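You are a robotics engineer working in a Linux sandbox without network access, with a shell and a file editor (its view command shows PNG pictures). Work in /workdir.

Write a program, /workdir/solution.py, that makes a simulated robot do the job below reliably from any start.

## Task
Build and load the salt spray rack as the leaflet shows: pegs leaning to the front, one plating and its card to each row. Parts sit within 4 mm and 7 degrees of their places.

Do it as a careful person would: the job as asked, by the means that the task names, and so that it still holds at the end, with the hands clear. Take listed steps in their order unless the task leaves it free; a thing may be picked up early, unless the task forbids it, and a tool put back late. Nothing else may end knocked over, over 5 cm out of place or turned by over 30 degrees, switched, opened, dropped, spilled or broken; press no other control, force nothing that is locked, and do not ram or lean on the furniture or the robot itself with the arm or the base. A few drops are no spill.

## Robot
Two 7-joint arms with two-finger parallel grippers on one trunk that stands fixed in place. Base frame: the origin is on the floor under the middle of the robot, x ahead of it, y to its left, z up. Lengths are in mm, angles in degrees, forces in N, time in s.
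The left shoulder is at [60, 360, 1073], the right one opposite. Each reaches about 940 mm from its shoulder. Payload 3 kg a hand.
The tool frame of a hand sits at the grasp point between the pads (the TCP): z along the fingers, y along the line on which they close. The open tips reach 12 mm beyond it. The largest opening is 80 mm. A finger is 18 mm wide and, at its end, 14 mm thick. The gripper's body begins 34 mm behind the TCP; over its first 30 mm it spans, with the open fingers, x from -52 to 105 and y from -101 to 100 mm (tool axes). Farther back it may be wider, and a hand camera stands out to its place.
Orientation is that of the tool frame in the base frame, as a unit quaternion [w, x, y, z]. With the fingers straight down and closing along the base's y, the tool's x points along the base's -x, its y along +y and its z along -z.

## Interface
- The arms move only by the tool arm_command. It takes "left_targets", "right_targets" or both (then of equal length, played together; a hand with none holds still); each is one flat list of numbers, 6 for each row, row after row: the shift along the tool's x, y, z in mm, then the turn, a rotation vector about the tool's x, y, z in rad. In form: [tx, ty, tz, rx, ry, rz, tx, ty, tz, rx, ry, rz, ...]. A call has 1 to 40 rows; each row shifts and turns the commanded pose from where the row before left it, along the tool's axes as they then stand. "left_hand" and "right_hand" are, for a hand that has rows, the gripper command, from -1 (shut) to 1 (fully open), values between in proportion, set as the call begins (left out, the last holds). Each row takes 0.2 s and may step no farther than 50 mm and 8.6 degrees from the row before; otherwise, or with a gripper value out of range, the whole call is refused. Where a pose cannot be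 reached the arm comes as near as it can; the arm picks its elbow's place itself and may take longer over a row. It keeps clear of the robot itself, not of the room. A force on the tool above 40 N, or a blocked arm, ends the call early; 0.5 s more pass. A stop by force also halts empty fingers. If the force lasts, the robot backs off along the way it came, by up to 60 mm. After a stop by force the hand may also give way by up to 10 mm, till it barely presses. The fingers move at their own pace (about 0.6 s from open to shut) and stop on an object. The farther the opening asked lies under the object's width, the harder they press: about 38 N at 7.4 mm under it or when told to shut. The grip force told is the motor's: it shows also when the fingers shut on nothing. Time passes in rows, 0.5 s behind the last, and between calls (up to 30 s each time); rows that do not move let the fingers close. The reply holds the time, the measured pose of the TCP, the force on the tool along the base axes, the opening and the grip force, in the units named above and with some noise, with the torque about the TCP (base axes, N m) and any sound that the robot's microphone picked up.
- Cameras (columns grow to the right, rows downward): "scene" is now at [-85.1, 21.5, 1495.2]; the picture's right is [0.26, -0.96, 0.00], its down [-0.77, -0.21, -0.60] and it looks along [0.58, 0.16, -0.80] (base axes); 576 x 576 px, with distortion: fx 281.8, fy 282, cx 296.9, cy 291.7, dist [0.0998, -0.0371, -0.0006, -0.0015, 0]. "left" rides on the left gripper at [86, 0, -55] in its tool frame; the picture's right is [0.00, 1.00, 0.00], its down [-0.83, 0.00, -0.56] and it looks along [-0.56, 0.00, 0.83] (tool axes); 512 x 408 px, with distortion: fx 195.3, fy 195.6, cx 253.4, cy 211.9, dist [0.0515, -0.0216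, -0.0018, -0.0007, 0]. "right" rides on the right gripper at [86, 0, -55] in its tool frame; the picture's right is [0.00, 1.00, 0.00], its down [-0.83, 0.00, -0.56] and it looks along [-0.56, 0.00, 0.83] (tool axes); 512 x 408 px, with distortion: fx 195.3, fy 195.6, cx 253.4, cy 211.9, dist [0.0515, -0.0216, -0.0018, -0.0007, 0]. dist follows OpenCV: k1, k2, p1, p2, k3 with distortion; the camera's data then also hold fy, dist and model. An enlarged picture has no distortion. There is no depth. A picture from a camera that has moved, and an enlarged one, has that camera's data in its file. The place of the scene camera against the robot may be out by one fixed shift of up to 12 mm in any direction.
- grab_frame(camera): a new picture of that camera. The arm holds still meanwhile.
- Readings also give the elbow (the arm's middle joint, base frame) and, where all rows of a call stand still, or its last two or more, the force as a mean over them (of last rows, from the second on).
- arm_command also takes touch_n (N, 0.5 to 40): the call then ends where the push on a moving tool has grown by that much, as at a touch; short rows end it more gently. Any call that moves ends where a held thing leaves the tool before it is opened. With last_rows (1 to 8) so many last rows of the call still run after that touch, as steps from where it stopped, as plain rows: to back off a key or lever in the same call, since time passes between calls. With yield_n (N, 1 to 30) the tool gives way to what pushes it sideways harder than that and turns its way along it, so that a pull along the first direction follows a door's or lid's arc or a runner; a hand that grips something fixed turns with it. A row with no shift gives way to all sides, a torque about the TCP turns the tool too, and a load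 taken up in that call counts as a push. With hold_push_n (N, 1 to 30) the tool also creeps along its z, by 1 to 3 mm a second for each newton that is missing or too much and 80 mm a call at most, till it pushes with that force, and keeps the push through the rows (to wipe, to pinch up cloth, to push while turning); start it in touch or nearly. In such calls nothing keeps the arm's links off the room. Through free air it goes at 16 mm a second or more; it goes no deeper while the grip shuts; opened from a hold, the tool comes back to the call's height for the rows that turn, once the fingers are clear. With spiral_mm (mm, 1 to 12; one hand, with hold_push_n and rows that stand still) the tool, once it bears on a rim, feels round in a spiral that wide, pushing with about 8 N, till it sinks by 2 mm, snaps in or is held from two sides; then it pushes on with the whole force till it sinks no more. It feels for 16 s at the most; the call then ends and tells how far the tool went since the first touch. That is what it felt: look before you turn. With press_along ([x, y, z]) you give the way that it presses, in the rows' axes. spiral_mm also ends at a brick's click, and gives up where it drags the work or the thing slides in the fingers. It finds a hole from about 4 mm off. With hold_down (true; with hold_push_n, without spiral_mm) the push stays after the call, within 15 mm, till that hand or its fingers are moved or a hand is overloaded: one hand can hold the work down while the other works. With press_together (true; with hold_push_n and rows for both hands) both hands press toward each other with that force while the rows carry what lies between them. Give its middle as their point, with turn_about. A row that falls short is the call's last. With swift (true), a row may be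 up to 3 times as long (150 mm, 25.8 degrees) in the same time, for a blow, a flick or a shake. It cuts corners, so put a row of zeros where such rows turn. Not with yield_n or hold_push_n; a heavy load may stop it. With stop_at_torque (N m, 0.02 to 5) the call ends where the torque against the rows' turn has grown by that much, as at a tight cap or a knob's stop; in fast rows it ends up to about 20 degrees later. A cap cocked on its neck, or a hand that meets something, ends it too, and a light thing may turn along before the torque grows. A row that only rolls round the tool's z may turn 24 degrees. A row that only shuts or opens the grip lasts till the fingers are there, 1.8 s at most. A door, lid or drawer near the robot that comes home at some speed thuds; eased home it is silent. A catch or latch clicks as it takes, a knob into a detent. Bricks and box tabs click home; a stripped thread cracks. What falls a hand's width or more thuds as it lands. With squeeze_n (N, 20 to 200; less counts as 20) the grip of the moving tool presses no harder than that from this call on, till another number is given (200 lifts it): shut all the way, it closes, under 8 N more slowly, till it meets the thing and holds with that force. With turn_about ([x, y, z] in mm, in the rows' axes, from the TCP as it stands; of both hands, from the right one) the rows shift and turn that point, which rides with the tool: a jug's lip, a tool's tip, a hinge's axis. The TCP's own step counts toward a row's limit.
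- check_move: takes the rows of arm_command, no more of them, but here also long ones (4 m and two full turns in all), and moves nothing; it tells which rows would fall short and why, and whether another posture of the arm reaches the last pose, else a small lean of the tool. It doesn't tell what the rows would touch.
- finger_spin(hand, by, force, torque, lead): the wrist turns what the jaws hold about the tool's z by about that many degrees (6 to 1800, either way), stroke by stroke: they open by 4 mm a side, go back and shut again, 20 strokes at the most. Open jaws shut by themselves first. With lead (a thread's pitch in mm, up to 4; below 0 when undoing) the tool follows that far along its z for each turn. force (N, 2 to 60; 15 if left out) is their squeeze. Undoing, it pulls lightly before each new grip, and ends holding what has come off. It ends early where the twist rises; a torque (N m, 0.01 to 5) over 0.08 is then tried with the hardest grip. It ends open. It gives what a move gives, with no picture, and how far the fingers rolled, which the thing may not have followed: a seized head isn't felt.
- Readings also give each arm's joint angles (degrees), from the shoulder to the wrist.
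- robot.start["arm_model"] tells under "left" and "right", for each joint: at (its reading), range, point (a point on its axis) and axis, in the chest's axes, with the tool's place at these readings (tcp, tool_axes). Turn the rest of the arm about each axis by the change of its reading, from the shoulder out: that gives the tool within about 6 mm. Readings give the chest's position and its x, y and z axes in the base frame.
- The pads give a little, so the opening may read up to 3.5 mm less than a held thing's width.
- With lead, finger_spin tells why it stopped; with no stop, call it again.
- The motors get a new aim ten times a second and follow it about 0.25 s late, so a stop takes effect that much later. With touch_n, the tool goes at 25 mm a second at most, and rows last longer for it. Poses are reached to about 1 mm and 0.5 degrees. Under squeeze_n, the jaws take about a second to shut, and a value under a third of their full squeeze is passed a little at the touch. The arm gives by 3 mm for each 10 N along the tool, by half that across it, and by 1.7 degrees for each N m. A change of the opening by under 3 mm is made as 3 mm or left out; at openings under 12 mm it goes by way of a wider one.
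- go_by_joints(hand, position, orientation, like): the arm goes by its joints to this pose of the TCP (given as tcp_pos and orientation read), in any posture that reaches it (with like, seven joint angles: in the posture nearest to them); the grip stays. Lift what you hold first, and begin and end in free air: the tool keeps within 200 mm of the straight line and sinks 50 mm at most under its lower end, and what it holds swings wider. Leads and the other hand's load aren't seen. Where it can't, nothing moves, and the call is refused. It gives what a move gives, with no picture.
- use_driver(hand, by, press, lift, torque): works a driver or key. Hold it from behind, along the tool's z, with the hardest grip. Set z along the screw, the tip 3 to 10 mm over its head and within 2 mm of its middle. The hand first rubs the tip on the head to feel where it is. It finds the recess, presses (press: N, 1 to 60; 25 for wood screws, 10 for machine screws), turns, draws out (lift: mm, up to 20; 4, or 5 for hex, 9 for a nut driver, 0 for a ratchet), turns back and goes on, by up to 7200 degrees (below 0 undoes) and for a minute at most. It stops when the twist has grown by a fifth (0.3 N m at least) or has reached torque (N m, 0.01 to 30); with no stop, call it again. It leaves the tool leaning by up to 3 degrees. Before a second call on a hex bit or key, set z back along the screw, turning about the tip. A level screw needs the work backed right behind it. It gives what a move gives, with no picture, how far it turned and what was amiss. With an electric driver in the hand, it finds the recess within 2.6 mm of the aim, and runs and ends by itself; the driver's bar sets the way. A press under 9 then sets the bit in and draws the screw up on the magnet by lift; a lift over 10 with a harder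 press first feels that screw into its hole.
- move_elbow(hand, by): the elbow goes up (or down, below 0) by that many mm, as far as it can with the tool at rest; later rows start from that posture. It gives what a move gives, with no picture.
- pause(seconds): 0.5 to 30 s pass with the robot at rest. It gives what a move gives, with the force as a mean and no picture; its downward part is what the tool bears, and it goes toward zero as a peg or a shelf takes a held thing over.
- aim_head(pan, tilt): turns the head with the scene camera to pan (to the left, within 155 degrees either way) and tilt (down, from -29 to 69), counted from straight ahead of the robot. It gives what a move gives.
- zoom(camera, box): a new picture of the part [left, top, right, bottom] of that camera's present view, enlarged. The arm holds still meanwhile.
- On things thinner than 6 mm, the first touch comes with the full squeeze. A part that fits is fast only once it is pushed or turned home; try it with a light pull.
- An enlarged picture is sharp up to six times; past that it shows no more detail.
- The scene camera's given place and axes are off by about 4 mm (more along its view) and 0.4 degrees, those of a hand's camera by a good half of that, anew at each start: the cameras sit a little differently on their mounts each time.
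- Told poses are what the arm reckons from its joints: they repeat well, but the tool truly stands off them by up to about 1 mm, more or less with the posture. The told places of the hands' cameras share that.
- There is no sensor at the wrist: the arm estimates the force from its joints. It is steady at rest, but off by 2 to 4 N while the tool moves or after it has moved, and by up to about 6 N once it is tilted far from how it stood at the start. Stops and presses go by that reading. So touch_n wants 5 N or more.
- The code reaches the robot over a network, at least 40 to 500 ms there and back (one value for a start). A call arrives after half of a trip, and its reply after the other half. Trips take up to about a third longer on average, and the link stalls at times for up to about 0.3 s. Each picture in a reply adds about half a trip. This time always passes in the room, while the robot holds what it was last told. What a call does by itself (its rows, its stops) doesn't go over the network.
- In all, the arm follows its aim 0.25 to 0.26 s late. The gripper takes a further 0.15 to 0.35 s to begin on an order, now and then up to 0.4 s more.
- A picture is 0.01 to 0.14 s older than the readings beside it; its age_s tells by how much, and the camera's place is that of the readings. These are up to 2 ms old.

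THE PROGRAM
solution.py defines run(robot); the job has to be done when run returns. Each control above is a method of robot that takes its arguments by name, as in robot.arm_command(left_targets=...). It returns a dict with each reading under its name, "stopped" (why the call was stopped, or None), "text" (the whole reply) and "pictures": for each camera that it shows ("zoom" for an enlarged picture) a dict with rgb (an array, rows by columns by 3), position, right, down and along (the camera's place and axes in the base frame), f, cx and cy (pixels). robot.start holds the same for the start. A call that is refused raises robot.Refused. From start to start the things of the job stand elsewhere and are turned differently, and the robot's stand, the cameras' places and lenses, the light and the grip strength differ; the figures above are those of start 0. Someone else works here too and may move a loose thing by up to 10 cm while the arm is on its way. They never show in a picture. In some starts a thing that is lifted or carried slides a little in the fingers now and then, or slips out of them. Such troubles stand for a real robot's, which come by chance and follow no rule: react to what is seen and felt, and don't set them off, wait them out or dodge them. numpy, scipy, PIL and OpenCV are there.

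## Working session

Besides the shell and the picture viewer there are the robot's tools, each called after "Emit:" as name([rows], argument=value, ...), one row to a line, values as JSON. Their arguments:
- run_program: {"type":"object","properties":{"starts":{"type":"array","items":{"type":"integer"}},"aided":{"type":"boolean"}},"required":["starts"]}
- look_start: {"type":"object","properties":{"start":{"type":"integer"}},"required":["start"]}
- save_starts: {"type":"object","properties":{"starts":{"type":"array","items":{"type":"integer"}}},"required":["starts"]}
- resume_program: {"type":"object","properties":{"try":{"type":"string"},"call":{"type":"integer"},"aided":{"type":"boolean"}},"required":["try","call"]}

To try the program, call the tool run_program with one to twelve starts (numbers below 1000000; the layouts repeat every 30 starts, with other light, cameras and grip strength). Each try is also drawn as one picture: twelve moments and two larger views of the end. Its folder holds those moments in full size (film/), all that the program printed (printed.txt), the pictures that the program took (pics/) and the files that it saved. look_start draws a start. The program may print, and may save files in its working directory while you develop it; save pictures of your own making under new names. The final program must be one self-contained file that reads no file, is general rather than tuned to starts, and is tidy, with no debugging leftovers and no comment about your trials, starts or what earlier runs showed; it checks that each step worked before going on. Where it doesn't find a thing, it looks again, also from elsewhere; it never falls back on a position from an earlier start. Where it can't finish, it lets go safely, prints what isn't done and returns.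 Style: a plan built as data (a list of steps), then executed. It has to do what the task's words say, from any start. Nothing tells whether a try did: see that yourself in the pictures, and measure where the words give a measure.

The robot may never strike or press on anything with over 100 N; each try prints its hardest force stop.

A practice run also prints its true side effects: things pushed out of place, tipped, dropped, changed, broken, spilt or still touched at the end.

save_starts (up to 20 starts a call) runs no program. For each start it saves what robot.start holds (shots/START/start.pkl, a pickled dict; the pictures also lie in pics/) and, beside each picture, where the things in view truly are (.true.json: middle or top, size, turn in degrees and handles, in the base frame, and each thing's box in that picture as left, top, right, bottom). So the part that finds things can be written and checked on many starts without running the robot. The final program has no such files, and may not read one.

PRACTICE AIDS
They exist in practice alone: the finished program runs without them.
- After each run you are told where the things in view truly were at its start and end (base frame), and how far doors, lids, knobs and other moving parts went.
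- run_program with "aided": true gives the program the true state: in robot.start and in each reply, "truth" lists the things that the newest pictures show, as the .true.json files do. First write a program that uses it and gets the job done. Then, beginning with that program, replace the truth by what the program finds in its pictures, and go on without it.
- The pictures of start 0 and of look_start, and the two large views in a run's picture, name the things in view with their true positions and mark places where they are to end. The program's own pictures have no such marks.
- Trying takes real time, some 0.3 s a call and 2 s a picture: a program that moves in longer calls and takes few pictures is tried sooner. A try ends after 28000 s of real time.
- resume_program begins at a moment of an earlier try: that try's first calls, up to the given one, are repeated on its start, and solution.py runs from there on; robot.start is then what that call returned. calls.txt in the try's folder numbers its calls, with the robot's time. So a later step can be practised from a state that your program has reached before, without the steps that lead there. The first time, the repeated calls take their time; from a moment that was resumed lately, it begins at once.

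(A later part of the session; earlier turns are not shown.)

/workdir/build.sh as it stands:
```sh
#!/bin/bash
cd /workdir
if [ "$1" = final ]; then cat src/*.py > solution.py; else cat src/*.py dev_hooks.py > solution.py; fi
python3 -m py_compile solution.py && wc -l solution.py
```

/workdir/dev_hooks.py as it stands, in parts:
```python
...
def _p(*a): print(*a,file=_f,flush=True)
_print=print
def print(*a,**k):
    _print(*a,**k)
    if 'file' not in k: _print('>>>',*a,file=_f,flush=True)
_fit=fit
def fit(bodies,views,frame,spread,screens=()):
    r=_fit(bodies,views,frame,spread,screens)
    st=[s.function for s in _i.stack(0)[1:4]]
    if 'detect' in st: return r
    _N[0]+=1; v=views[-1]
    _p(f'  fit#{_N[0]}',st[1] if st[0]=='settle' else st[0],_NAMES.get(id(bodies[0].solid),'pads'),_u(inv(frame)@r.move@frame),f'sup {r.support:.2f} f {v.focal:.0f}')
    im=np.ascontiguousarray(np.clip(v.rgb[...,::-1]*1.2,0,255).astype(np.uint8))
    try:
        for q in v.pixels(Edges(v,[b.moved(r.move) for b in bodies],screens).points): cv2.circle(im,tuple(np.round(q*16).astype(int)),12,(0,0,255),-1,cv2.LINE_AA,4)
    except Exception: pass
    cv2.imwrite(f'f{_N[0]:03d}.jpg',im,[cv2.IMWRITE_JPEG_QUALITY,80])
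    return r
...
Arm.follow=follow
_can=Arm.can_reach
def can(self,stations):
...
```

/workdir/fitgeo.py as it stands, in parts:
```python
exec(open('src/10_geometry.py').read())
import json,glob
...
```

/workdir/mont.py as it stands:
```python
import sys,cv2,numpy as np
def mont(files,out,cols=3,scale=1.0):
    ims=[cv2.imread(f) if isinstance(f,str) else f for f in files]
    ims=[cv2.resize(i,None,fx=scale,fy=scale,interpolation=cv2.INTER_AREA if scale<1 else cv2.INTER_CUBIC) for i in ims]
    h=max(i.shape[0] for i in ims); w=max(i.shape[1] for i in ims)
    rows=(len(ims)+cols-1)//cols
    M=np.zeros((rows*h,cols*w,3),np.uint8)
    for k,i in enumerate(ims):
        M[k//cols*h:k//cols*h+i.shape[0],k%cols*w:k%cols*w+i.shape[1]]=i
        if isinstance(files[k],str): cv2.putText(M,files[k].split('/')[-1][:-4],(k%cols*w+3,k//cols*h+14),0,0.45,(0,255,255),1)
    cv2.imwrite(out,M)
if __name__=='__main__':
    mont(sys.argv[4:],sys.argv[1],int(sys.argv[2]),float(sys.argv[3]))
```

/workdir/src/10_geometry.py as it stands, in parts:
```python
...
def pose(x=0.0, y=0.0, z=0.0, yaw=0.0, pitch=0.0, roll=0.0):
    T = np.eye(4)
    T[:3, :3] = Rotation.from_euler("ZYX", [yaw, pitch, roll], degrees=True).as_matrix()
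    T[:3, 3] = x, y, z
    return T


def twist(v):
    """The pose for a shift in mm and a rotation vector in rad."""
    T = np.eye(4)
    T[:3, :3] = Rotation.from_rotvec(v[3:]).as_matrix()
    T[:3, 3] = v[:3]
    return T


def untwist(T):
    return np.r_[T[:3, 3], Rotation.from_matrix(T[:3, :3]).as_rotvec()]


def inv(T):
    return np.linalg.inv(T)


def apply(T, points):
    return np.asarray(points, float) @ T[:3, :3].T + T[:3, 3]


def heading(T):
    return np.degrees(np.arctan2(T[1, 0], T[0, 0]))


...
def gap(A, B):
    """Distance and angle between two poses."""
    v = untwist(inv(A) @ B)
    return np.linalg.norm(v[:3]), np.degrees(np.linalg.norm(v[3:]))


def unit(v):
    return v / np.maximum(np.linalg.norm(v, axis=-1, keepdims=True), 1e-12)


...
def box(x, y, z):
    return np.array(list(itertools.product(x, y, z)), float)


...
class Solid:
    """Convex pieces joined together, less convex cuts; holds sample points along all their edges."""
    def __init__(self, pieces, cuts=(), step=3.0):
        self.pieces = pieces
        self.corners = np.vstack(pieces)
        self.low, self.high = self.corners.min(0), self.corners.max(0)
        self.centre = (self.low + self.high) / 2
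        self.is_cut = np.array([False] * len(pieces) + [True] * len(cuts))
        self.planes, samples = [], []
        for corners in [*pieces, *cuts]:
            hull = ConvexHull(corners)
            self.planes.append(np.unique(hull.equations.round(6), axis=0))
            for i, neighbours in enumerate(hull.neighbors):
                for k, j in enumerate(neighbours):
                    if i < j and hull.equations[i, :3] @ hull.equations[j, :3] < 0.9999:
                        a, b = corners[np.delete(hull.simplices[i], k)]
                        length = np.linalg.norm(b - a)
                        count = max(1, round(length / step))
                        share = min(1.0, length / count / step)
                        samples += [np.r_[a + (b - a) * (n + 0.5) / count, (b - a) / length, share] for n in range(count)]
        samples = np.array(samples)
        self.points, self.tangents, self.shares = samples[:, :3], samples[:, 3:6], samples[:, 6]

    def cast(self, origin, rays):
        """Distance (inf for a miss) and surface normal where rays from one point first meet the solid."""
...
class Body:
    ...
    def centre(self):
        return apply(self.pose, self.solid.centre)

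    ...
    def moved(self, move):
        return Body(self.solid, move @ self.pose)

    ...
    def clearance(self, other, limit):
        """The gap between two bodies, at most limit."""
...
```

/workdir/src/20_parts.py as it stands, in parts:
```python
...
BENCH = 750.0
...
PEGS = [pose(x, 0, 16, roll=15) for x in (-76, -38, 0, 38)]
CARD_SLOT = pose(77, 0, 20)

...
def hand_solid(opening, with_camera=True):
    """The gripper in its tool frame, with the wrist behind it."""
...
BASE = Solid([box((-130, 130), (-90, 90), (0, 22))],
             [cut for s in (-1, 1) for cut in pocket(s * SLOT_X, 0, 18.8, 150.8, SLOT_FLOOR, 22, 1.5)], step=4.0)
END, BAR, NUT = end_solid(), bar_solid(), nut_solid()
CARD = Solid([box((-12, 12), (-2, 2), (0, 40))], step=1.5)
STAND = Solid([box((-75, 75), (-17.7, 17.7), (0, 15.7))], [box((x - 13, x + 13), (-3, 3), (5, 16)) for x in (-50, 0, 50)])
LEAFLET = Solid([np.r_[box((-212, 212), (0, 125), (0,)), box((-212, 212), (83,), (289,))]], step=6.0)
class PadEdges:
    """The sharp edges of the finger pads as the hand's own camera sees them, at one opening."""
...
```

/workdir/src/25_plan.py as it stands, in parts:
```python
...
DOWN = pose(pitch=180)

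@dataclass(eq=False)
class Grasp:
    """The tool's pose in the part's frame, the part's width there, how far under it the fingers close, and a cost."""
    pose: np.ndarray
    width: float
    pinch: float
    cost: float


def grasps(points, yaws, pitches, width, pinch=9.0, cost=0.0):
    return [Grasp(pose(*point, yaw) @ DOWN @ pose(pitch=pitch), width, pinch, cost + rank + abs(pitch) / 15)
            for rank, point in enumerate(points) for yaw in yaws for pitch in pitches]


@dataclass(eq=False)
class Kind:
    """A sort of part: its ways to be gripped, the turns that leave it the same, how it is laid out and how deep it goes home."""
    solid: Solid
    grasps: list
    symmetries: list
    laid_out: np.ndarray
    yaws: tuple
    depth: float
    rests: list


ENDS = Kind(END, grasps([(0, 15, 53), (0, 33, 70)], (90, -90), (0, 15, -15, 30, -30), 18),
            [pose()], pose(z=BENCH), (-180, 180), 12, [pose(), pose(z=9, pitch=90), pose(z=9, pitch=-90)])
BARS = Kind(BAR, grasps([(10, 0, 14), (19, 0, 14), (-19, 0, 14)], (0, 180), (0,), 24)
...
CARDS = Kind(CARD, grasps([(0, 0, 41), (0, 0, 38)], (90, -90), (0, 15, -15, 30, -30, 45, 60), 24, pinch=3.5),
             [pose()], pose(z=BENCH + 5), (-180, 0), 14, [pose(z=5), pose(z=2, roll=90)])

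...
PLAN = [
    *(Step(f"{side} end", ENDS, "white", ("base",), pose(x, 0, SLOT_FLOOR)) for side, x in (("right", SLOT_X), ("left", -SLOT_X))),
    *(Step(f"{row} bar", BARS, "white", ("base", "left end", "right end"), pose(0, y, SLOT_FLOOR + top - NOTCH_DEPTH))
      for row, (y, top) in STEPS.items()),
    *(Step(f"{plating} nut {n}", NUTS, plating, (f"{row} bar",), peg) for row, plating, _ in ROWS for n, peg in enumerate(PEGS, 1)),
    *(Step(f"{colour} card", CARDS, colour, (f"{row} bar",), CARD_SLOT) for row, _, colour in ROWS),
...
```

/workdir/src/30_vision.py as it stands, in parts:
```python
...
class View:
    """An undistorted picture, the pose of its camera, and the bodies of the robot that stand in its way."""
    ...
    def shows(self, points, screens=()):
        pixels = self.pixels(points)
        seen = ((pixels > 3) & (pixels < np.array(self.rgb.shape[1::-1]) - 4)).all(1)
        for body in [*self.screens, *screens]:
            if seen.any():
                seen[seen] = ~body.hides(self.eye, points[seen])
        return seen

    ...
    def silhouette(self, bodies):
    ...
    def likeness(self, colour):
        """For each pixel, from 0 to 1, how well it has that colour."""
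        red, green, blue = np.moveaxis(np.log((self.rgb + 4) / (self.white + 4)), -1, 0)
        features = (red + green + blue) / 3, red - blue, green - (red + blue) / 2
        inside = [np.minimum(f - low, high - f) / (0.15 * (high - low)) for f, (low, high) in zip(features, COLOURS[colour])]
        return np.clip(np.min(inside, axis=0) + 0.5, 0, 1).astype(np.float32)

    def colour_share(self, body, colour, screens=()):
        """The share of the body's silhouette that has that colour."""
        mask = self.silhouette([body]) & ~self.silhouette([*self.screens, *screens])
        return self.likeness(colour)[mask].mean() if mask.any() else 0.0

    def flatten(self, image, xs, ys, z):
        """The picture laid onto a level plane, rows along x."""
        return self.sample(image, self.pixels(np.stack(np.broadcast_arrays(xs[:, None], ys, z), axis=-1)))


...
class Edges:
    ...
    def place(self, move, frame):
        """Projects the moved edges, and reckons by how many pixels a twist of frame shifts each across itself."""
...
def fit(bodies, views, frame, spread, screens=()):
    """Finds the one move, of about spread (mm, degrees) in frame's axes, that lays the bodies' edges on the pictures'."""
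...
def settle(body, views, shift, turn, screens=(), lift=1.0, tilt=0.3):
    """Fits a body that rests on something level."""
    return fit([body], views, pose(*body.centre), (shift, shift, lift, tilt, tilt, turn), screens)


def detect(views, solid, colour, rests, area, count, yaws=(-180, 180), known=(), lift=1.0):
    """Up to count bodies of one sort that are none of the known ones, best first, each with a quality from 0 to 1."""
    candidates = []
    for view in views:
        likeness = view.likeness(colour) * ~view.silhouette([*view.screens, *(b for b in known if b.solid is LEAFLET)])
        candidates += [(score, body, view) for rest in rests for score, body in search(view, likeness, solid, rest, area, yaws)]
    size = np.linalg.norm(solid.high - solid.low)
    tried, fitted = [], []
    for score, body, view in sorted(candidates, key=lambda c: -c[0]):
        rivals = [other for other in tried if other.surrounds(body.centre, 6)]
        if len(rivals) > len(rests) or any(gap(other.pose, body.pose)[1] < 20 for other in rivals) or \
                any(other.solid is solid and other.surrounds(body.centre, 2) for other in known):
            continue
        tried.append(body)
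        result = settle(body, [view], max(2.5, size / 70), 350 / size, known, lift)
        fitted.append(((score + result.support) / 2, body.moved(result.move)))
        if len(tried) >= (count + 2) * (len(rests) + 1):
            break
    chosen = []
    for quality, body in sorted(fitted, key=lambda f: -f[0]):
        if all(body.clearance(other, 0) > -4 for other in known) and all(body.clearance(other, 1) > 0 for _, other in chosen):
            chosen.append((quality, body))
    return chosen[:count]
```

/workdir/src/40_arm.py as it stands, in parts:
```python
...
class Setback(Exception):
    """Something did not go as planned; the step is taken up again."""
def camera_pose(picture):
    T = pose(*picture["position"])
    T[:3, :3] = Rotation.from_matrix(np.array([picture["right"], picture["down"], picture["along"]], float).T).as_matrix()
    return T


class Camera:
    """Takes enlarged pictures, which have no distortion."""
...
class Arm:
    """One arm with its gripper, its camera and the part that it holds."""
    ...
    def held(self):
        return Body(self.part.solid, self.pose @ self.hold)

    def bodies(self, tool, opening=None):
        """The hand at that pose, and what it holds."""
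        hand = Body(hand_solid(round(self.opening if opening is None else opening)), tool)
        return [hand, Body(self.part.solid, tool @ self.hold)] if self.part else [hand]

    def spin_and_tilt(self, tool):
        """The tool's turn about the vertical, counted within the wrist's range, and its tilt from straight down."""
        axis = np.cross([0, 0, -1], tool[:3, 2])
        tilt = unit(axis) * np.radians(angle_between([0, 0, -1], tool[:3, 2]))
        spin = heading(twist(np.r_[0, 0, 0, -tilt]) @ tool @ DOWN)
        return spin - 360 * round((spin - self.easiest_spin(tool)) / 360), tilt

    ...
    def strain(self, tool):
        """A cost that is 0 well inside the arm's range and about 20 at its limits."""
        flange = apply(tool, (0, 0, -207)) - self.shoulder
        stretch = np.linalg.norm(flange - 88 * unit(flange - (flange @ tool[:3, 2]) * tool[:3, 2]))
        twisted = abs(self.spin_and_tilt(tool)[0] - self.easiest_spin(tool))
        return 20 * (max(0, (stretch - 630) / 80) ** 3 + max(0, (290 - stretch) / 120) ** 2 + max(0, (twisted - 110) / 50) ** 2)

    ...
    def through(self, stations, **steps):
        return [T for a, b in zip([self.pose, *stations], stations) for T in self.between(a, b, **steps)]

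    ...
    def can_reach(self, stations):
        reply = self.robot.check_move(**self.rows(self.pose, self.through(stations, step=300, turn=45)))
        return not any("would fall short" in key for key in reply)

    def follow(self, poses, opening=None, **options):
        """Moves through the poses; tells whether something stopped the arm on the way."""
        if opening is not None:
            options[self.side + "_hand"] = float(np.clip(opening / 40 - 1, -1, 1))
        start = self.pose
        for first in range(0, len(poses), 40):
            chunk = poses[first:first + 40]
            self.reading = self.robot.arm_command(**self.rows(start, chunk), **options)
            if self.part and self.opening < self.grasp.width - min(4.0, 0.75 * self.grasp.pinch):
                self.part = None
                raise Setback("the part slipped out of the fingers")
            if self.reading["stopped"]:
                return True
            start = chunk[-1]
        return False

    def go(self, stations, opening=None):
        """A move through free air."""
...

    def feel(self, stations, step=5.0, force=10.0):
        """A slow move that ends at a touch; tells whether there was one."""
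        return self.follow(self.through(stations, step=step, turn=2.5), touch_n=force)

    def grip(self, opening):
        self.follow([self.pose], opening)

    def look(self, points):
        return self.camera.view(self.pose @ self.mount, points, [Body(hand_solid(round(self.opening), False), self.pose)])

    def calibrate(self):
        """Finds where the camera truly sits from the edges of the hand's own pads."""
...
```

View /tmp/m.png

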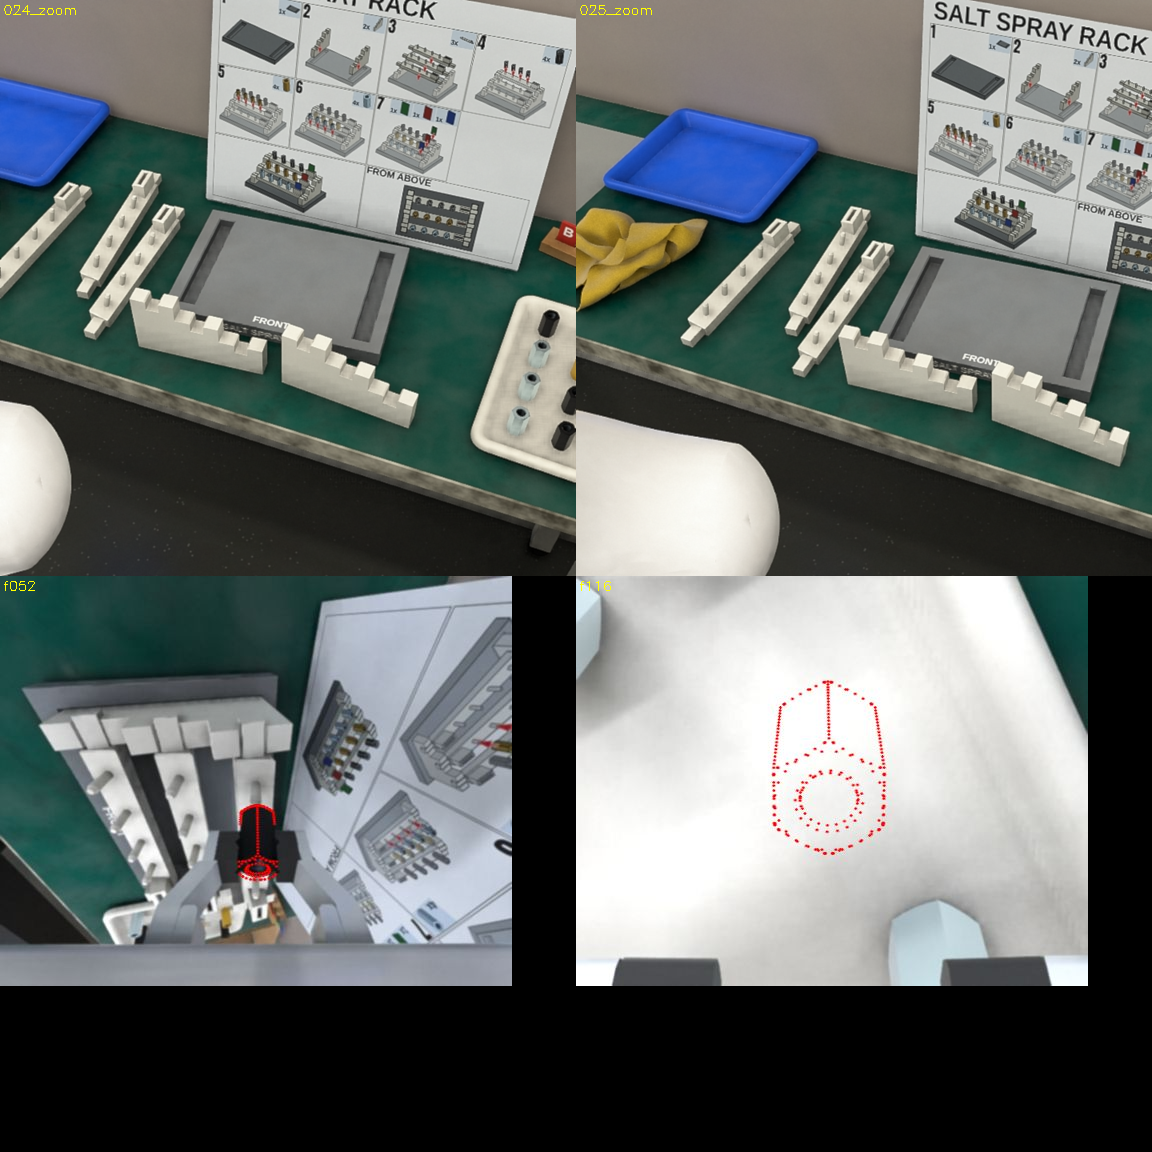

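```bash
cd /workdir && cat vt.py; cat > t6.py <<'E'
from vt import *
import json,glob
out=[]
for run,name in (('runs/012_start1','023'),('runs/012_start1','036'),('runs/012_start0','023'),('runs/012_start2','023'),('runs/012_start3','023')):
    f=sorted(glob.glob(f'{run}/pics/02[2-4]_zoom.png'))[0] if name=='023' else f'{run}/pics/{name}_zoom.png'
    im=cv2.imread(f); b=cv2.imread(f'{run}/pics/007_zoom.png' if name=='023' else f'{run}/pics/020_zoom.png')
    h,w=b.shape[:2]
    white=np.median(b[h//2-20:h//2+20,w//2-30:w//2+30].reshape(-1,3),0)[::-1]
    v=View(dict(rgb=im[...,::-1],f=1,cx=0,cy=0),np.eye(4),white)
    L=v.likeness('green'); print(f,white,L.sum())
    o=im.copy(); o[...,2]=np.maximum(o[...,2],L*255); 
    out.append(cv2.resize(o,(576,576)))
cv2.imwrite('/tmp/m.png',np.vstack([np.hstack(out[:3]),np.hstack(out[3:]+[out[0]*0])]))
E
python3 t6.py
```

```text
import glob,json,time,pickle,sys
exec(''.join(open(f).read() for f in sorted(glob.glob('src/[123]*.py'))))
from mont import mont
np.set_printoptions(precision=2,suppress=True,linewidth=170)
def load(f,fix=np.eye(4),screens=()):
    j=json.load(open(f+'.json')); j['rgb']=cv2.imread(f+'.png')[...,::-1]
    T=np.eye(4); T[:3,:3]=Rotation.from_matrix(np.array([j['right'],j['down'],j['along']]).T).as_matrix(); T[:3,3]=j['position']
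    v=View(j,T@fix,np.array([125.,130,133]),screens); v.name=f; v.raw=j['rgb']; return v
def zooms(run): return [f[:-4] for f in sorted(glob.glob(f'runs/{run}/pics/*zoom.png'))]
def draw(v,bodies,screens=(),k=1.2,gain=1.0):
    im=cv2.resize(np.clip(v.raw[...,::-1]*gain,0,255).astype(np.uint8),None,fx=k,fy=k,interpolation=cv2.INTER_CUBIC)
    if bodies:
        e=Edges(v,bodies,screens)
        for p in v.pixels(e.points): cv2.circle(im,tuple(np.round(((p+.5)*k-.5)*16).astype(int)),14,(0,0,255),-1,cv2.LINE_AA,4)
    return im
def truth(s): return json.load(open(glob.glob(f'shots/{s%30}/pics/*scene*.true.json')[0]))['things']
def eul(T): return np.r_[T[:3,3],Rotation.from_matrix(T[:3,:3]).as_euler('ZYX',degrees=True)]
def QP(p,q):
    T=np.eye(4); T[:3,:3]=Rotation.from_quat([*q[1:],q[0]]).as_matrix(); T[:3,3]=p; return T
runs/012_start1/pics/023_zoom.png [134. 136. 133.] 303.5685
runs/012_start1/pics/036_zoom.png [114. 118. 119.] 86.92488
runs/012_start0/pics/022_zoom.png [109. 115. 122.] 288.4403
runs/012_start2/pics/022_zoom.png [121. 123. 120.] 296.59747
runs/012_start3/pics/022_zoom.png [138. 143. 143.] 228.51077
```

View /tmp/m.png

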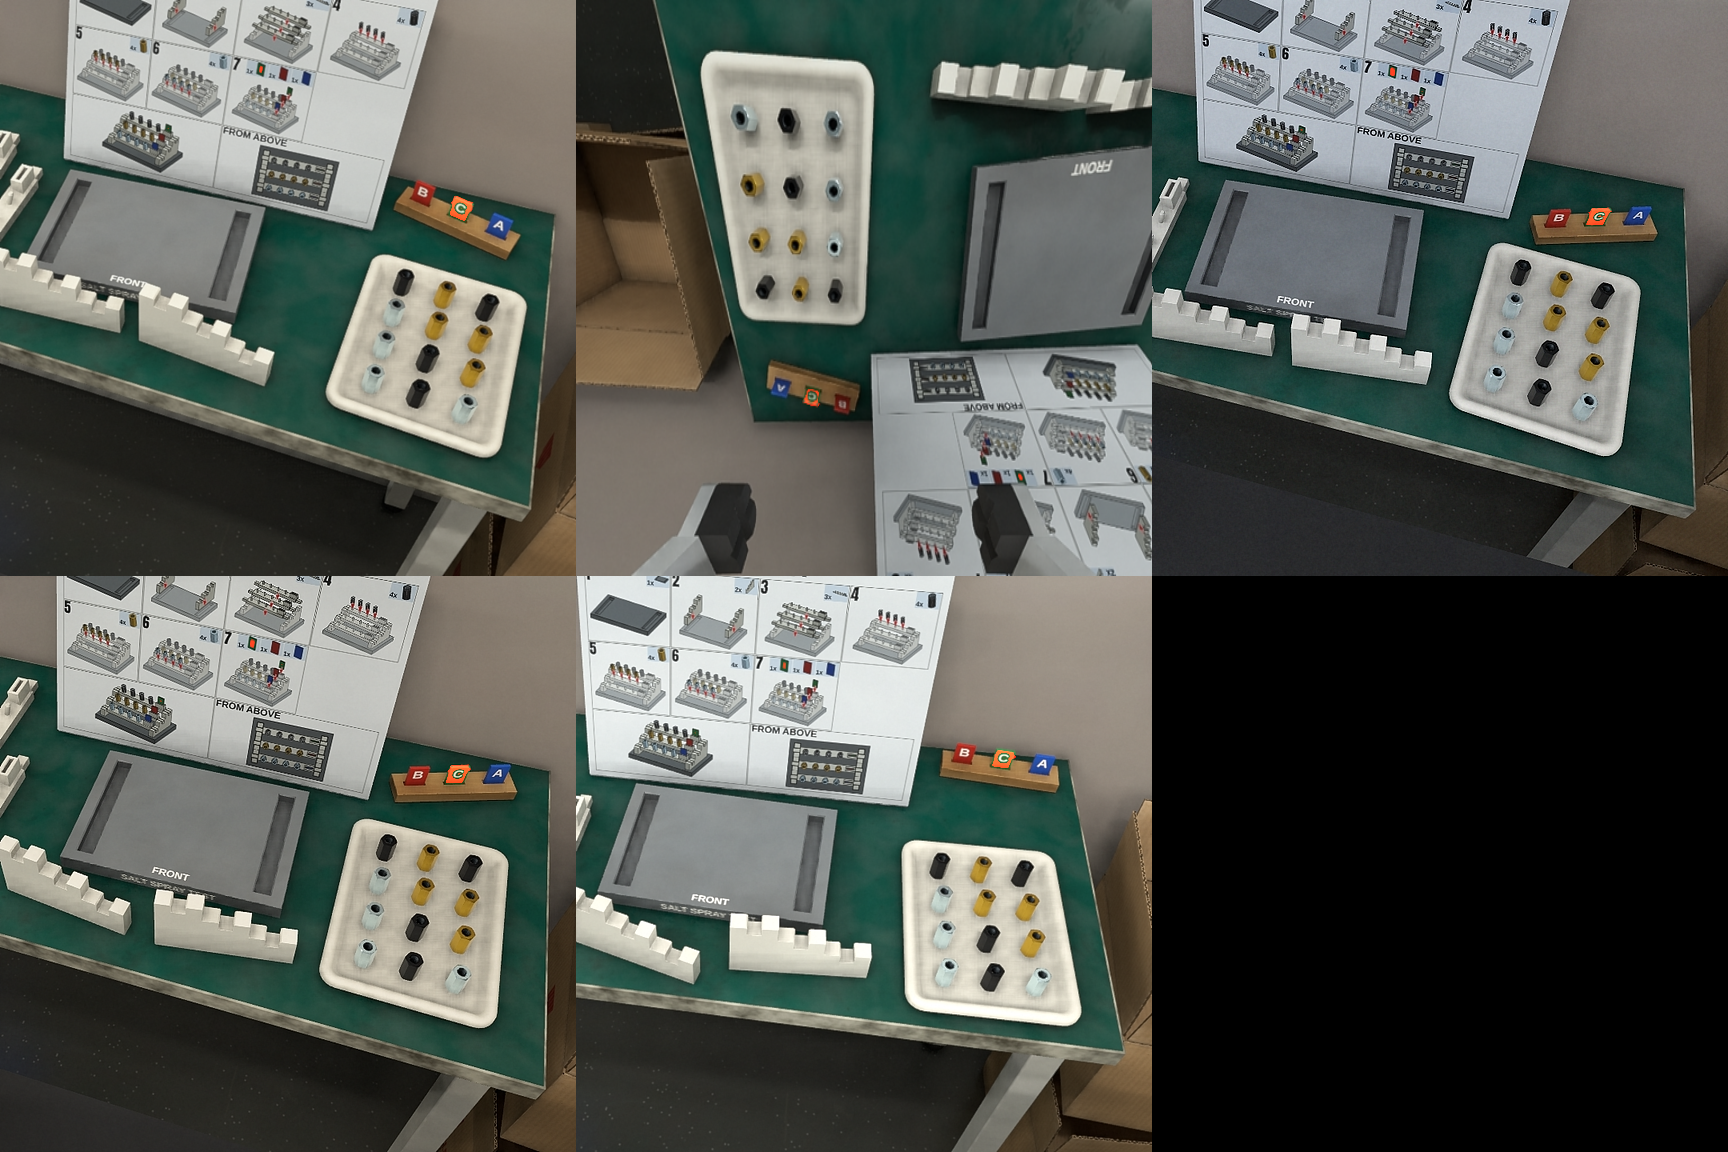

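```bash
cd /workdir && cp -r src src_v1 && python3 - <<'E'
def sub(p,a,b,n=1):
    s=open(p).read(); assert s.count(a)>=1,(p,a); open(p,'w').write(s.replace(a,b) if n==0 else s.replace(a,b,n))
sub('src/20_parts.py','CARD_SLOT = pose(77, 0, 20)','CARD_SLOT = pose(77, 0, 21)')
sub('src/25_plan.py','(-180, 0), 14,','(-180, 0), 13,')
p='src/30_vision.py'
sub(p,'''        return np.clip(np.min(inside, axis=0) + 0.5, 0, 1).astype(np.float32)

    def colour_share(self, body, colour, screens=()):
        """The share of the body's silhouette that has that colour."""
        mask = self.silhouette([body]) & ~self.silhouette([*self.screens, *screens])
        return self.likeness(colour)[mask].mean() if mask.any() else 0.0
''','''        likeness = np.clip(np.min(inside, axis=0) + 0.5, 0, 1).astype(np.float32)
        return np.maximum(likeness, ndimage.binary_fill_holes(likeness > 0.8))

    def colour_share(self, body, colour, screens=()):
        """The share of what shows of the body that has that colour."""
        rows, columns = (index[::len(index) // 400 + 1] for index in np.nonzero(self.silhouette([body])))
        if len(rows) == 0:
            return 0.0
        rays = unit(np.c_[np.c_[columns, rows] - self.middle, np.full(len(rows), self.focal)]) @ self.pose[:3, :3].T
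        depth = body.solid.cast(apply(inv(body.pose), self.eye), rays @ body.pose[:3, :3])[0]
        seen = np.isfinite(depth) & self.shows(self.eye + rays * np.minimum(depth, 1e4)[:, None], screens)
        return self.likeness(colour)[rows, columns][seen].sum() / max(seen.sum(), 1)
''')
p='src/40_arm.py'
sub(p,'''            if self.part and self.opening < self.grasp.width - min(4.0, 0.75 * self.grasp.pinch):
''','''            if self.part and ("left the tool" in (self.reading["stopped"] or "") or self.opening < self.grasp.width - 0.75 * self.grasp.pinch):
''')
sub(p,'''    def feel(self''','''    def raise_elbow(self):
        """Rows let the elbow wander sideways; this brings it back over the line from the shoulder to the wrist."""
        sideways = unit(np.cross([0, 0, 1], apply(self.pose, (0, 0, -207)) - self.shoulder))
        if abs((self.reading[self.side + "_elbow"] - self.shoulder) @ sideways) > 60:
            self.reading = self.robot.move_elbow(hand=self.side, by=250)

    @property
    def is_wound_up(self):
        return np.abs(self.reading[self.side + "_joint angles"])[[0, 2, 4]].max() > 100

    def unwind(self):
        """Goes to the parking place by the joints, into a plain posture."""
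        self.follow(self.through([self.clear_of_bench]))
        x, y, z, w = Rotation.from_matrix(self.parking[:3, :3]).as_quat().tolist()
        self.reading = self.robot.go_by_joints(hand=self.side, position=self.parking[:3, 3].tolist(), orientation=[w, x, y, z],
                                               like=[-50, -22, 0, 133, 0, 69, -10])

    @property
    def clear_of_bench(self):
        x, _, z = self.pose[:3, 3]
        return pose(min(0, 470 - x), 0, max(0, 1110 - z)) @ self.pose

    def feel(self''')
E
cat > src/50_bench.py <<'E'


# ---------------------------------------------------------------- what is where

@dataclass(eq=False)
class Part(Body):
    kind: Kind
    colour: str


def around(centre, radius):
    return tuple((c - radius, c + radius) for c in centre[:2])


def padded(bodies, margin):
    """Corners of boxes round the bodies, with a margin."""
    return np.vstack([apply(b.pose, box(*zip(b.solid.low - margin, b.solid.high + margin))) for b in bodies])


def level(move, about):
    """The part of a small move that keeps things flat on the bench, as it acts at a point."""
    x, y, _ = apply(move, about)
    return pose(x, y, 0, heading(move)) @ pose(*-about[:2])


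def flat(T):
    return pose(*T[:2, 3], BENCH, heading(T))


class Bench:
    """The things on the bench as last seen, and the moves of the arms among them."""
    SURE, LIKELY = 0.66, 0.5
    SORTS = list(dict.fromkeys((step.kind, step.colour) for step in PLAN))

    def __init__(self, robot):
        self.arms = [Arm(robot, "left"), Arm(robot, "right")]
        self.scene = Camera(robot, "scene")
        self.scene_pose = camera_pose(self.scene.data)
        self.area = ((150, 900), (-550, 850))
        self.top = Body(Solid([box((100, 1500), (-1500, 1500), (-60, 0))], step=500), pose(z=BENCH))
        self.fixtures, self.rack, self.loose = {}, {}, []

    def things(self, *but):
        return [b for b in [*self.fixtures.values(), *self.rack.values(), *self.loose] if b not in but]

    def room(self, bodies, limit):
        return min(body.clearance(thing, limit) for body in bodies for thing in [self.top, *self.things()])

    # -- moving

    def travel(self, arm, target, opening=None):
        """Takes the arm to the target by the simplest way that keeps clear of everything."""
        arm.raise_elbow()
        start = arm.pose
        wide = max(arm.opening, opening or 0)
        wanted = min(25, *(self.room(arm.bodies(T, wide), 25) - 1 for T in (start, target)))
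        top = max(start[2, 3], target[2, 3])
        routes = [[target]] + [[pose(-back, 0, top + rise - T[2, 3]) @ T for T in (start, target)] + [target]
                               for rise, back in ((0, 0), (50, 0), (20, 70), (120, 0), (80, 140), (260, 30))]

        def cost(route):
            poses = arm.through(route)
            return max(arm.strain(T) for T in poses) / 4 + 3 * max(0, wanted - min(self.room(arm.bodies(T, wide), 25) for T in poses))
        bearable = max(arm.strain(start), arm.strain(target)) / 4 + 1.5
        costs = []
        for route in routes:
            costs.append(cost(route))
            if costs[-1] <= bearable:
                break
        arm.go(routes[np.argmin(costs)], opening)

    def park(self, *arms):
        for arm in arms:
            if arm.is_wound_up:
                arm.unwind()
            if gap(arm.pose, arm.parking)[0] > 10:
                self.travel(arm, arm.parking)

    def call_on(self, arm):
        self.park(*(other for other in self.arms if other is not arm or arm.is_wound_up))

    def overlook(self, point, radius, arms):
        """Brings a hand's camera over the point; returns that arm."""
        def cost(arm, tool, slant):
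            return arm.strain(tool) + slant / 8 + gap(arm.pose, tool)[1] / 90 + gap(arm.pose, tool)[0] / 400
        distance = 150 + 1.2 * radius
        options = []
        for arm, yaw, pitch, slant in itertools.product(arms, range(-180, 180, 45), (0, 15), (15, 30, 45)):
            turned = pose(yaw=yaw) @ DOWN @ pose(pitch=pitch)
            eye = point - distance * apply(pose(yaw=yaw, pitch=-slant), (0, 0, -1))
            tool = pose(*eye - apply(turned, arm.mount[:3, 3])) @ turned
            if slant + pitch <= 45:
                options.append((cost(arm, tool, slant), arm, tool))
        for _, arm, tool in sorted(options, key=lambda o: o[0]):
            if self.room(arm.bodies(tool, Arm.OPEN), 40) >= 40:
                self.call_on(arm)
                self.travel(arm, tool, None if arm.part else Arm.OPEN)
                return arm
        raise Setback("there is no room to look from above")

    # -- looking

    def scene_view(self, area, height=80):
        return self.scene.view(self.scene_pose, box(*area, (BENCH, BENCH + height)))

    def scene_views(self):
        """The bench in overlapping strips, with the arms out of the way."""
        self.park(*self.arms)
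        depth, (right, left) = self.area
        return [self.scene_view((depth, (y, y + 560))) for y in np.linspace(right, left - 560, 4)]

    def hand_view(self, arm, spot, radius):
        view = arm.look(box(*around(spot, radius), (BENCH, BENCH + 60)))
        view.screens += arm.bodies(arm.pose)[1:]
        return view

    def find_base(self, view, area, lift=1.0):
        """The base in that area, by the best of several fits: its front face and its top can pass for each other."""
        for _, base in detect([view], BASE, "grey", [pose(z=BENCH)], area, 1, (-135, -45), lift=lift):
            guesses = [base.moved(pose(x)) for x in (0, -12, 12, -24, 24)]
            result, base = max(((settle(guess, [view], 4, 0.8, lift=lift), guess) for guess in guesses), key=lambda f: f[0].support)
            if result.support > self.LIKELY:
                return base.moved(result.move)
        raise Setback("the base is not in sight")

    def survey(self):
        """Calibrates the cameras and finds the bench, the base and what stands behind it."""
        for arm in self.arms:
            arm.go([arm.clear_of_bench, arm.parking], PadEdges.opening)
        overview = self.scene_view(self.area, 300)
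        base = self.find_base(overview, self.area, lift=6)
        close = self.scene.view(self.scene_pose, padded([base], 30))
        seen = self.find_base(close, around(base.centre, 40), lift=5)
        self.scene.white = overview.white = np.median(close.rgb[close.silhouette([seen])], axis=0)
        self.rack["base"] = base = Body(BASE, flat(seen.pose))
        self.correct_scene(base.pose @ inv(seen.pose), overview)
        for arm in self.arms[::-1]:
            calibrated = arm.calibrate()
            view = self.hand_view(self.overlook(base.centre, 150, [arm]), base.centre, 150)
            arm.camera.white = view.white = np.median(view.rgb[view.silhouette([base]) & ~view.silhouette(view.screens)], axis=0)
            if not (calibrated or arm.calibrate()):
                raise Setback(f"the {arm.side} camera does not show the fingers")
        seen = flat(self.find_base(view, around(base.centre, 130)).pose)
        if gap(base.pose, seen)[0] < 25:
            self.correct_scene(seen @ inv(base.pose), overview)
        base.pose = seen

    def correct_scene(self, move, overview):
        """Shifts the head camera's pose, and finds the bench's edges, the wall and the leaflet with it."""
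        self.scene_pose = overview.pose = move @ self.scene_pose
        overview.eye = overview.pose[:3, 3]
        xs, ys = np.arange(100, 1000, 3.0), np.arange(-600, 900, 3.0)
        green = overview.flatten(overview.likeness("bench"), xs, ys, BENCH) > 0.5
        self.area = tuple(axis[np.flatnonzero(counts > 0.2 * counts.max())[[0, -1]]] for axis, counts in ((xs, green.sum(1)), (ys, green.sum(0))))
        back = self.area[0][1]
        self.fixtures["wall"] = Body(Solid([box((5, 300), (-1500, 1500), (0, 2000))], step=500), pose(back))
        behind = ((back - 130, back), around(self.rack["base"].centre, 250)[1])
        for quality, body in detect([overview], LEAFLET, "paper", [pose(z=BENCH)], behind, 1, (-105, -75)):
            if quality > self.LIKELY:
                self.fixtures["leaflet"] = body

    def missing(self, kind, colour):
        """How many parts of that sort are neither in the rack, nor in a hand, nor seen lying about."""
        wanted = sum(step.kind is kind and step.colour == colour and step.name not in self.rack for step in PLAN)
        known = [*self.loose, *(arm.part for arm in self.arms if arm.part)]
        return wanted - sum(part.kind is kind and part.colour == colour for part in known)

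    def gather(self, views, kind, colour, area, least, rests):
        """Adds the missing parts of one sort that the views show; returns the places of doubtful ones."""
        doubtful = []
        if self.missing(kind, colour) > 0:
            for quality, body in detect(views, kind.solid, colour, rests, area, self.missing(kind, colour),
                                        known=self.things(), yaws=kind.yaws if len(rests) == 1 else (-180, 180)):
                if quality > least:
                    self.loose.append(Part(body.solid, body.pose, kind, colour))
                else:
                    doubtful.append(body.centre)
        return doubtful

    def take_stock(self, radius=220):
        """Finds all parts that are not yet in the rack: with the head camera, then with the hands' cameras."""
        views = self.scene_views()
        self.loose = []
        self.fixtures.pop("stand", None)
        for quality, body in detect(views, STAND, "wood", [pose(z=BENCH)], self.area, 1, (-180, 0)):
            if quality > self.LIKELY:
                self.fixtures["stand"] = body
        spots = [spot for kind, colour in self.SORTS
                 for spot in self.gather(views, kind, colour, self.area, self.SURE if kind in (ENDS, BARS) else self.LIKELY, kind.rests[:1])]
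        depth, (right, left) = self.area
        sweep = [np.array([np.mean(depth), y, BENCH]) for y in np.linspace(left - 200, right + 200, 4)]
        while (spots or sweep) and any(self.missing(*sort) > 0 for sort in self.SORTS):
            fellows = [part.centre for part in self.loose if any(part.kind is kind and self.missing(kind, colour) > 0 for kind, colour in self.SORTS)]
            sweep.sort(key=lambda spot: sum(np.linalg.norm(spot - centre) for centre in fellows))
            self.review((sweep if fellows and len(sweep) == 4 else spots or sweep).pop(0), radius)

    def confirm(self, part, view, shift, least):
        """Corrects a loose part's pose by a view; tells whether it is there."""
        others = self.things(part)
        result = settle(part, [view], shift, 100 * shift / part.solid.size, others, lift=min(1.5, shift / 2))
        seen = part.moved(result.move)
        if result.support < least or view.colour_share(seen, part.colour, others) < 0.3:
            return False
        part.pose = seen.pose
        return True

    def shift_rack(self, move):
        for body in self.rack.values():
            body.pose = move @ body.pose

    def review(self, spot, radius=150):
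        """Looks round a spot from above, forgets the parts that are gone and finds the missing ones."""
        spot = np.r_[spot[:2], BENCH]
        arm = self.overlook(spot, radius, [arm for arm in self.arms if arm.part] or self.arms)
        view = self.hand_view(arm, spot, radius)
        for part in [part for part in self.loose if np.linalg.norm(part.centre - spot) < 0.8 * radius]:
            if view.shows(part.corners).mean() > 0.9 and not self.confirm(part, view, 2.5, 0.55):
                self.loose.remove(part)
        for kind, colour in self.SORTS:
            self.gather([view], kind, colour, around(spot, radius), self.SURE, kind.rests)

    def find_rack(self):
        """Looks at the base from above and takes the rack to be where it now stands."""
        base = self.rack["base"]
        arm = self.overlook(base.centre, 200, [arm for arm in self.arms if arm.part] or self.arms)
        view = self.hand_view(arm, base.centre, 220)
        self.shift_rack(flat(self.find_base(view, around(base.centre, 130)).pose) @ inv(base.pose))
        rack = list(self.rack.values())
        self.shift_rack(level(fit(rack, [view], base.pose, (3, 3, 1, 0.2, 0.2, 1), self.things(*rack)).move, base.centre))
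E
cat > src/60_job.py <<'E'


# ---------------------------------------------------------------- the job

class Job:
    APPROACH, HOVER = 65.0, 8.0
    ATTEMPTS, ROUNDS = 6, 3
    OFF, TURNED = 3.2, 5.5

    def __init__(self, robot):
        self.bench = Bench(robot)
        self.setbacks = Setback, robot.Refused
        self.arm, self.symmetry = self.bench.arms[0], pose()
        self.least = 0.7

    def goal(self, step):
        return self.bench.rack[step.guides[0]].pose @ step.seat

    # -- choosing

    def cramp(self, tool, width, part=None):
        """A cost for how little room the open hand has at that pose, where it is to grip that part."""
        hand = Body(hand_solid(round(width + 7)), tool)
        room = min(4 * self.bench.top.clearance(hand, 3) + 4, *(hand.clearance(thing, 12) for thing in self.bench.things(part)))
        if part:
            room = min(room, 4 * part.clearance(hand, 3))
        return ((12 - room) / 4) ** 2 + 10 * max(0, 1 - room)

    def choose(self, step):
        """The part, arm, grasp and turn at the seat that leave the most room and reach."""
        bench, goal = self.bench, self.goal(step)
        options = []
        for part in [p for p in bench.loose if p.kind is step.kind and p.colour == step.colour]:
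            for arm, grasp, symmetry in itertools.product(bench.arms, step.kind.grasps, step.kind.symmetries):
                take, put = part.pose @ grasp.pose, goal @ symmetry @ grasp.pose
                cost = grasp.cost + arm.strain(take) + arm.strain(put) + gap(take, put)[0] / 150 + gap(arm.pose, take)[0] / 300 \
                    + abs(arm.spin_and_tilt(take)[0] - arm.spin_and_tilt(put)[0]) / 90 + abs(arm.spin_and_tilt(arm.pose)[0] - arm.spin_and_tilt(take)[0]) / 180
                options.append((cost, part, arm, grasp, symmetry, take, put))
        if not options:
            raise Setback("no such part is in sight")
        known = {}

        def cramp(tool, width, part=None):
            key = tool.round(2).tobytes()
            if key not in known:
                known[key] = self.cramp(tool, width, part)
            return known[key]
        ranked = []
        for cost, part, arm, grasp, symmetry, take, put in sorted(options, key=lambda o: o[0]):
            if len(ranked) >= 8 and cost > ranked[7][0]:
                break
            ranked.append((cost + cramp(take, grasp.width, part) + cramp(put, grasp.width), part, arm, grasp, symmetry, take, put))
            ranked.sort(key=lambda o: o[0])
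        for cost, part, arm, grasp, symmetry, take, put in ranked[:8]:
            if cost < 80:
                bench.call_on(arm)
                above, staged = pose(z=self.APPROACH) @ take, pose(z=self.APPROACH) @ put
                if arm.can_reach([above, take, above, staged, put]):
                    return part, arm, grasp, symmetry
        raise Setback("no grasp has room and reach")

    # -- taking

    def sight(self, arm, part, shift):
        if not self.bench.confirm(part, arm.look(padded([part], 2 * shift + 4)), shift, self.least):
            self.bench.loose.remove(part)
            raise Setback("the part is not where it was seen")

    def take(self, arm, part, grasp):
        bench = self.bench
        bench.travel(arm, pose(z=self.APPROACH) @ part.pose @ grasp.pose, grasp.width + 7)
        self.sight(arm, part, 3.0)
        tool = part.pose @ grasp.pose
        if arm.feel([pose(z=self.APPROACH - 15) @ tool, tool]):
            raise Setback("the hand touched something on its way down")
        self.sight(arm, part, 1.0)
        offset = untwist(inv(part.pose @ grasp.pose) @ arm.pose)
        if np.abs(offset[:3]).max() > 1.5:
            arm.feel([part.pose @ grasp.pose])
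            offset = untwist(inv(part.pose @ grasp.pose) @ arm.pose)
        arm.grip(grasp.width - grasp.pinch)
        bench.loose.remove(part)
        if not -2.5 < arm.opening - grasp.width < 1.2:
            arm.grip(grasp.width + 7)
            raise Setback("the fingers did not close on the part")
        arm.part, arm.grasp, arm.hold = part, grasp, inv(grasp.pose @ twist(offset * [1, 0, 1, 0, 1, 0]))
        arm.go([pose(z=self.APPROACH) @ arm.pose])

    def check_hold(self, arm):
        """Looks whether the part has slid in the fingers, and takes the simplest slide that explains the picture."""
        view = arm.look(padded([arm.held], 8))
        slides = (0.15, 0.15, 0.15, 0.2, 0.2, 0.2), (0.2, 0.15, 5.0, 0.2, 1.0, 0.2), (4.0, 0.15, 5.0, 0.2, 6.0, 0.2)
        fits = [fit([arm.held], [view], arm.pose, spread) for spread in slides]
        best = int(np.argmax([f.support - 0.1 * n for n, f in enumerate(fits)]))
        if fits[best].support < self.least - 0.2:
            raise Setback("the part does not lie in the fingers as it did")
        if best > 0:
            arm.hold = inv(arm.pose) @ fits[best].move @ arm.held.pose

    # -- putting in

    def aim(self, arm, step, shift):
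        """The seat as the hand's camera shows it."""
        bench = self.bench
        self.check_hold(arm)
        guides = [bench.rack[name] for name in step.guides]
        goal = self.goal(step) @ self.symmetry
        view = arm.look(padded([Body(step.kind.solid, goal)], 45))
        result = fit(guides, [view], pose(*goal[:3, 3]), (shift, shift, 1.0, 0.2, 0.2, shift / 3), [*bench.things(*guides), arm.held])
        if result.support < self.least - 0.1:
            raise Setback("the rack is not where it was seen")
        bench.shift_rack(level(result.move, goal[:3, 3]))
        return result.move @ goal

    def insert(self, arm, step):
        bench, hover = self.bench, step.kind.depth + self.HOVER

        def over(seat, height):
            return seat @ pose(z=height) @ inv(arm.hold)
        bench.travel(arm, over(self.goal(step) @ self.symmetry, hover + 45))
        seat = self.aim(arm, step, 2.0)
        if arm.feel([over(seat, hover + 30), over(seat, hover)]):
            raise Setback("the part touched something over its seat")
        for _ in range(3):
            seat = self.aim(arm, step, 0.8)
            arm.feel([over(seat, hover - 4), over(seat, -1.0)], step=2.5, force=12)
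            if (inv(seat) @ arm.held.pose)[2, 3] < 2.0:
                break
            arm.feel([over(seat, hover)], force=25)
        else:
            raise Setback("the part does not go home")
        bench.rack[step.name] = part = arm.part
        part.pose, arm.part = seat, None
        arm.grip(arm.grasp.width + 6)
        arm.go([pose(*seat[:3, 2] * 50) @ arm.pose])

    def inspect(self, arm, step):
        """Measures, by a fresh look, how far the part of that step is from its place; one that is too far counts as loose again."""
        bench, part = self.bench, self.bench.rack[step.name]
        guides = [bench.rack[name] for name in step.guides]
        view = arm.look(padded([part], 40))
        rack = fit(guides, [view], pose(*part.centre), (1, 1, 1, 0.2, 0.2, 0.3), bench.things(*guides))
        seen = part.moved(rack.move)
        own = fit([seen], [view], pose(*seen.centre), (1.2, 1.2, 1.2, *[80 / part.solid.size] * 3), bench.things(part))
        seen = seen.moved(own.move)
        if own.support < 0.45 or view.colour_share(seen, part.colour, bench.things(part)) < 0.2:
            del bench.rack[step.name]
            raise Setback("the part is not at its place")
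        part.pose = inv(rack.move) @ seen.pose
        places = [Body(part.solid, self.goal(step) @ symmetry) for symmetry in step.kind.symmetries]
        off, turned = np.linalg.norm(places[0].centre - part.centre), min(gap(place.pose, part.pose)[1] for place in places)
        if off > self.OFF or turned > self.TURNED:
            bench.loose.append(bench.rack.pop(step.name))
            raise Setback(f"the part sits {off:.1f} mm and {turned:.1f} degrees from its place")
        print(f"{step.name}: {off:.1f} mm and {turned:.1f} degrees from its place")

    # -- the steps

    def carry_out(self, step):
        if not self.arm.part:
            part, self.arm, grasp, self.symmetry = self.choose(step)
            self.take(self.arm, part, grasp)
        self.insert(self.arm, step)
        self.inspect(self.arm, step)

    def recover(self, step):
        """Draws the hand out of whatever went wrong and looks at what has changed there."""
        arm, bench = self.arm, self.bench
        spot = arm.pose[:3, 3]
        if bench.room(arm.bodies(arm.pose), 20) < 20:
            arm.feel([pose(z=45) @ arm.pose], step=15, force=25)
        if arm.part:
            bench.find_rack()
            return
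        bench.review(spot)
        if bench.missing(step.kind, step.colour) > 0:
            bench.take_stock()

    def see_through(self, step):
        for attempt in range(self.ATTEMPTS):
            self.least = 0.7 - 0.04 * attempt
            try:
                if attempt:
                    self.recover(step)
                self.carry_out(step)
                return
            except self.setbacks as setback:
                print(f"{step.name}: {setback}")

    def run(self):
        self.bench.survey()
        self.bench.take_stock()
        for step in PLAN:
            if all(name in self.bench.rack for name in step.guides):
                self.see_through(step)
            if self.arm.part:
                return
        self.bench.park(*self.bench.arms)
        print("not done:", [step.name for step in PLAN if step.name not in self.bench.rack])


def run(robot):
    Job(robot).run()
E
python3 - <<'E'
def sub(p,a,b,n=1):
    s=open(p).read(); assert s.count(a)>=1,(p,a); open(p,'w').write(s.replace(a,b) if n==0 else s.replace(a,b,n))
sub('src/10_geometry.py','''        self.centre = (self.low + self.high) / 2
''','''        self.centre, self.size = (self.low + self.high) / 2, np.linalg.norm(self.high - self.low)
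''')
sub('src/30_vision.py','''    size = np.linalg.norm(solid.high - solid.low)
''','')
sub('src/30_vision.py','max(2.5, size / 70), 350 / size','max(2.5, solid.size / 70), 350 / solid.size')
s=open('src/25_plan.py').read()
a=s.index('@dataclass(eq=False)\nclass Kind'); b=s.index('@dataclass(eq=False)\nclass Step')
s=s[:a]+'''@dataclass(eq=False)
class Kind:
    """A sort of part: its ways to be gripped, the turns that leave it the same, its ways to rest (first as laid out,
    within those yaws) and how deep it goes home."""
    solid: Solid
    grasps: list
    symmetries: list
    rests: list
    yaws: tuple
    depth: float


def resting(*heights_and_turns):
    return [pose(z=BENCH + height, pitch=pitch, roll=roll) for height, pitch, roll in heights_and_turns]


ENDS = Kind(END, grasps([(0, 15, 53), (0, 33, 70)], (90, -90), (0, 15, -15, 30, -30), 18),
            [pose()], resting((0, 0, 0), (9, 90, 0), (9, -90, 0)), (-180, 180), 12)
BARS = Kind(BAR, grasps([(10, 0, 14), (19, 0, 14), (-19, 0, 14)], (0, 180), (0,), 24)
            + grasps([(19, 0, 16), (-19, 0, 16)], (0, 180), (15, -15), 24, cost=1),
            [pose()], resting((0, 0, 0), (12, 0, 90), (12, 0, -90)), (-180, 180), 12)
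NUTS = Kind(NUT, grasps([(0, 0, 27)], range(0, 360, 60), (0, 15, -15, 30, -30), 17),
            [pose(yaw=yaw) for yaw in range(0, 360, 60)], resting((3, 0, 0), (10, 0, 90)), (0, 60), 20)
CARDS = Kind(CARD, grasps([(0, 0, 41), (0, 0, 38)], (90, -90), (0, 15, -15, 30, -30), 24, pinch=3.5),
             [pose()], resting((5, 0, 0), (2, 0, -90)), (-180, 0), 13)


'''+s[b:]
open('src/25_plan.py','w').write(s)

s=open('dev_hooks.py').read()
s=s.replace('''_can=Arm.can_reach''','''_cs=View.colour_share
def cs(self,body,colour,screens=()):
    r=_cs(self,body,colour,screens); _p('  colour',colour,f'{r:.2f}'); return r
View.colour_share=cs
def _wrap(name):
    old=getattr(Arm,name)
    def new(self,*a):
        r0=self.reading; old(self,*a); r=self.reading; s=self.side
        if r is not r0: _p(f"{r['time']:.0f}s",s[0],name,self.pose[:3,3],'elbow',r0[s+'_elbow'],r[s+'_elbow'],'q',np.round(r[s+'_joint angles']).astype(int).tolist(),(r['stopped'] or '')[:110])
    setattr(Arm,name,new)
_wrap('raise_elbow'); _wrap('unwind')
_can=Arm.can_reach''')
s=s.replace("    if 'detect' in st: return r\n","    if 'detect' in st or 'find_base' in st: return r\n")
s=s.replace("st[1] if st[0]=='settle' else st[0]","st[2] if st[0]=='settle' else st[1] if st[0][0]=='<' else st[0]")
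s=s.replace('''def print(*a,**k):
    _print(*a,**k)
''','''def print(*a,**k):
    if 'from its place' not in str(a[0]) or 'sits' in str(a[0]): _print(*a,**k)
''')
open('dev_hooks.py','w').write(s)
E
./build.sh
```

```text
1223 solution.py
```

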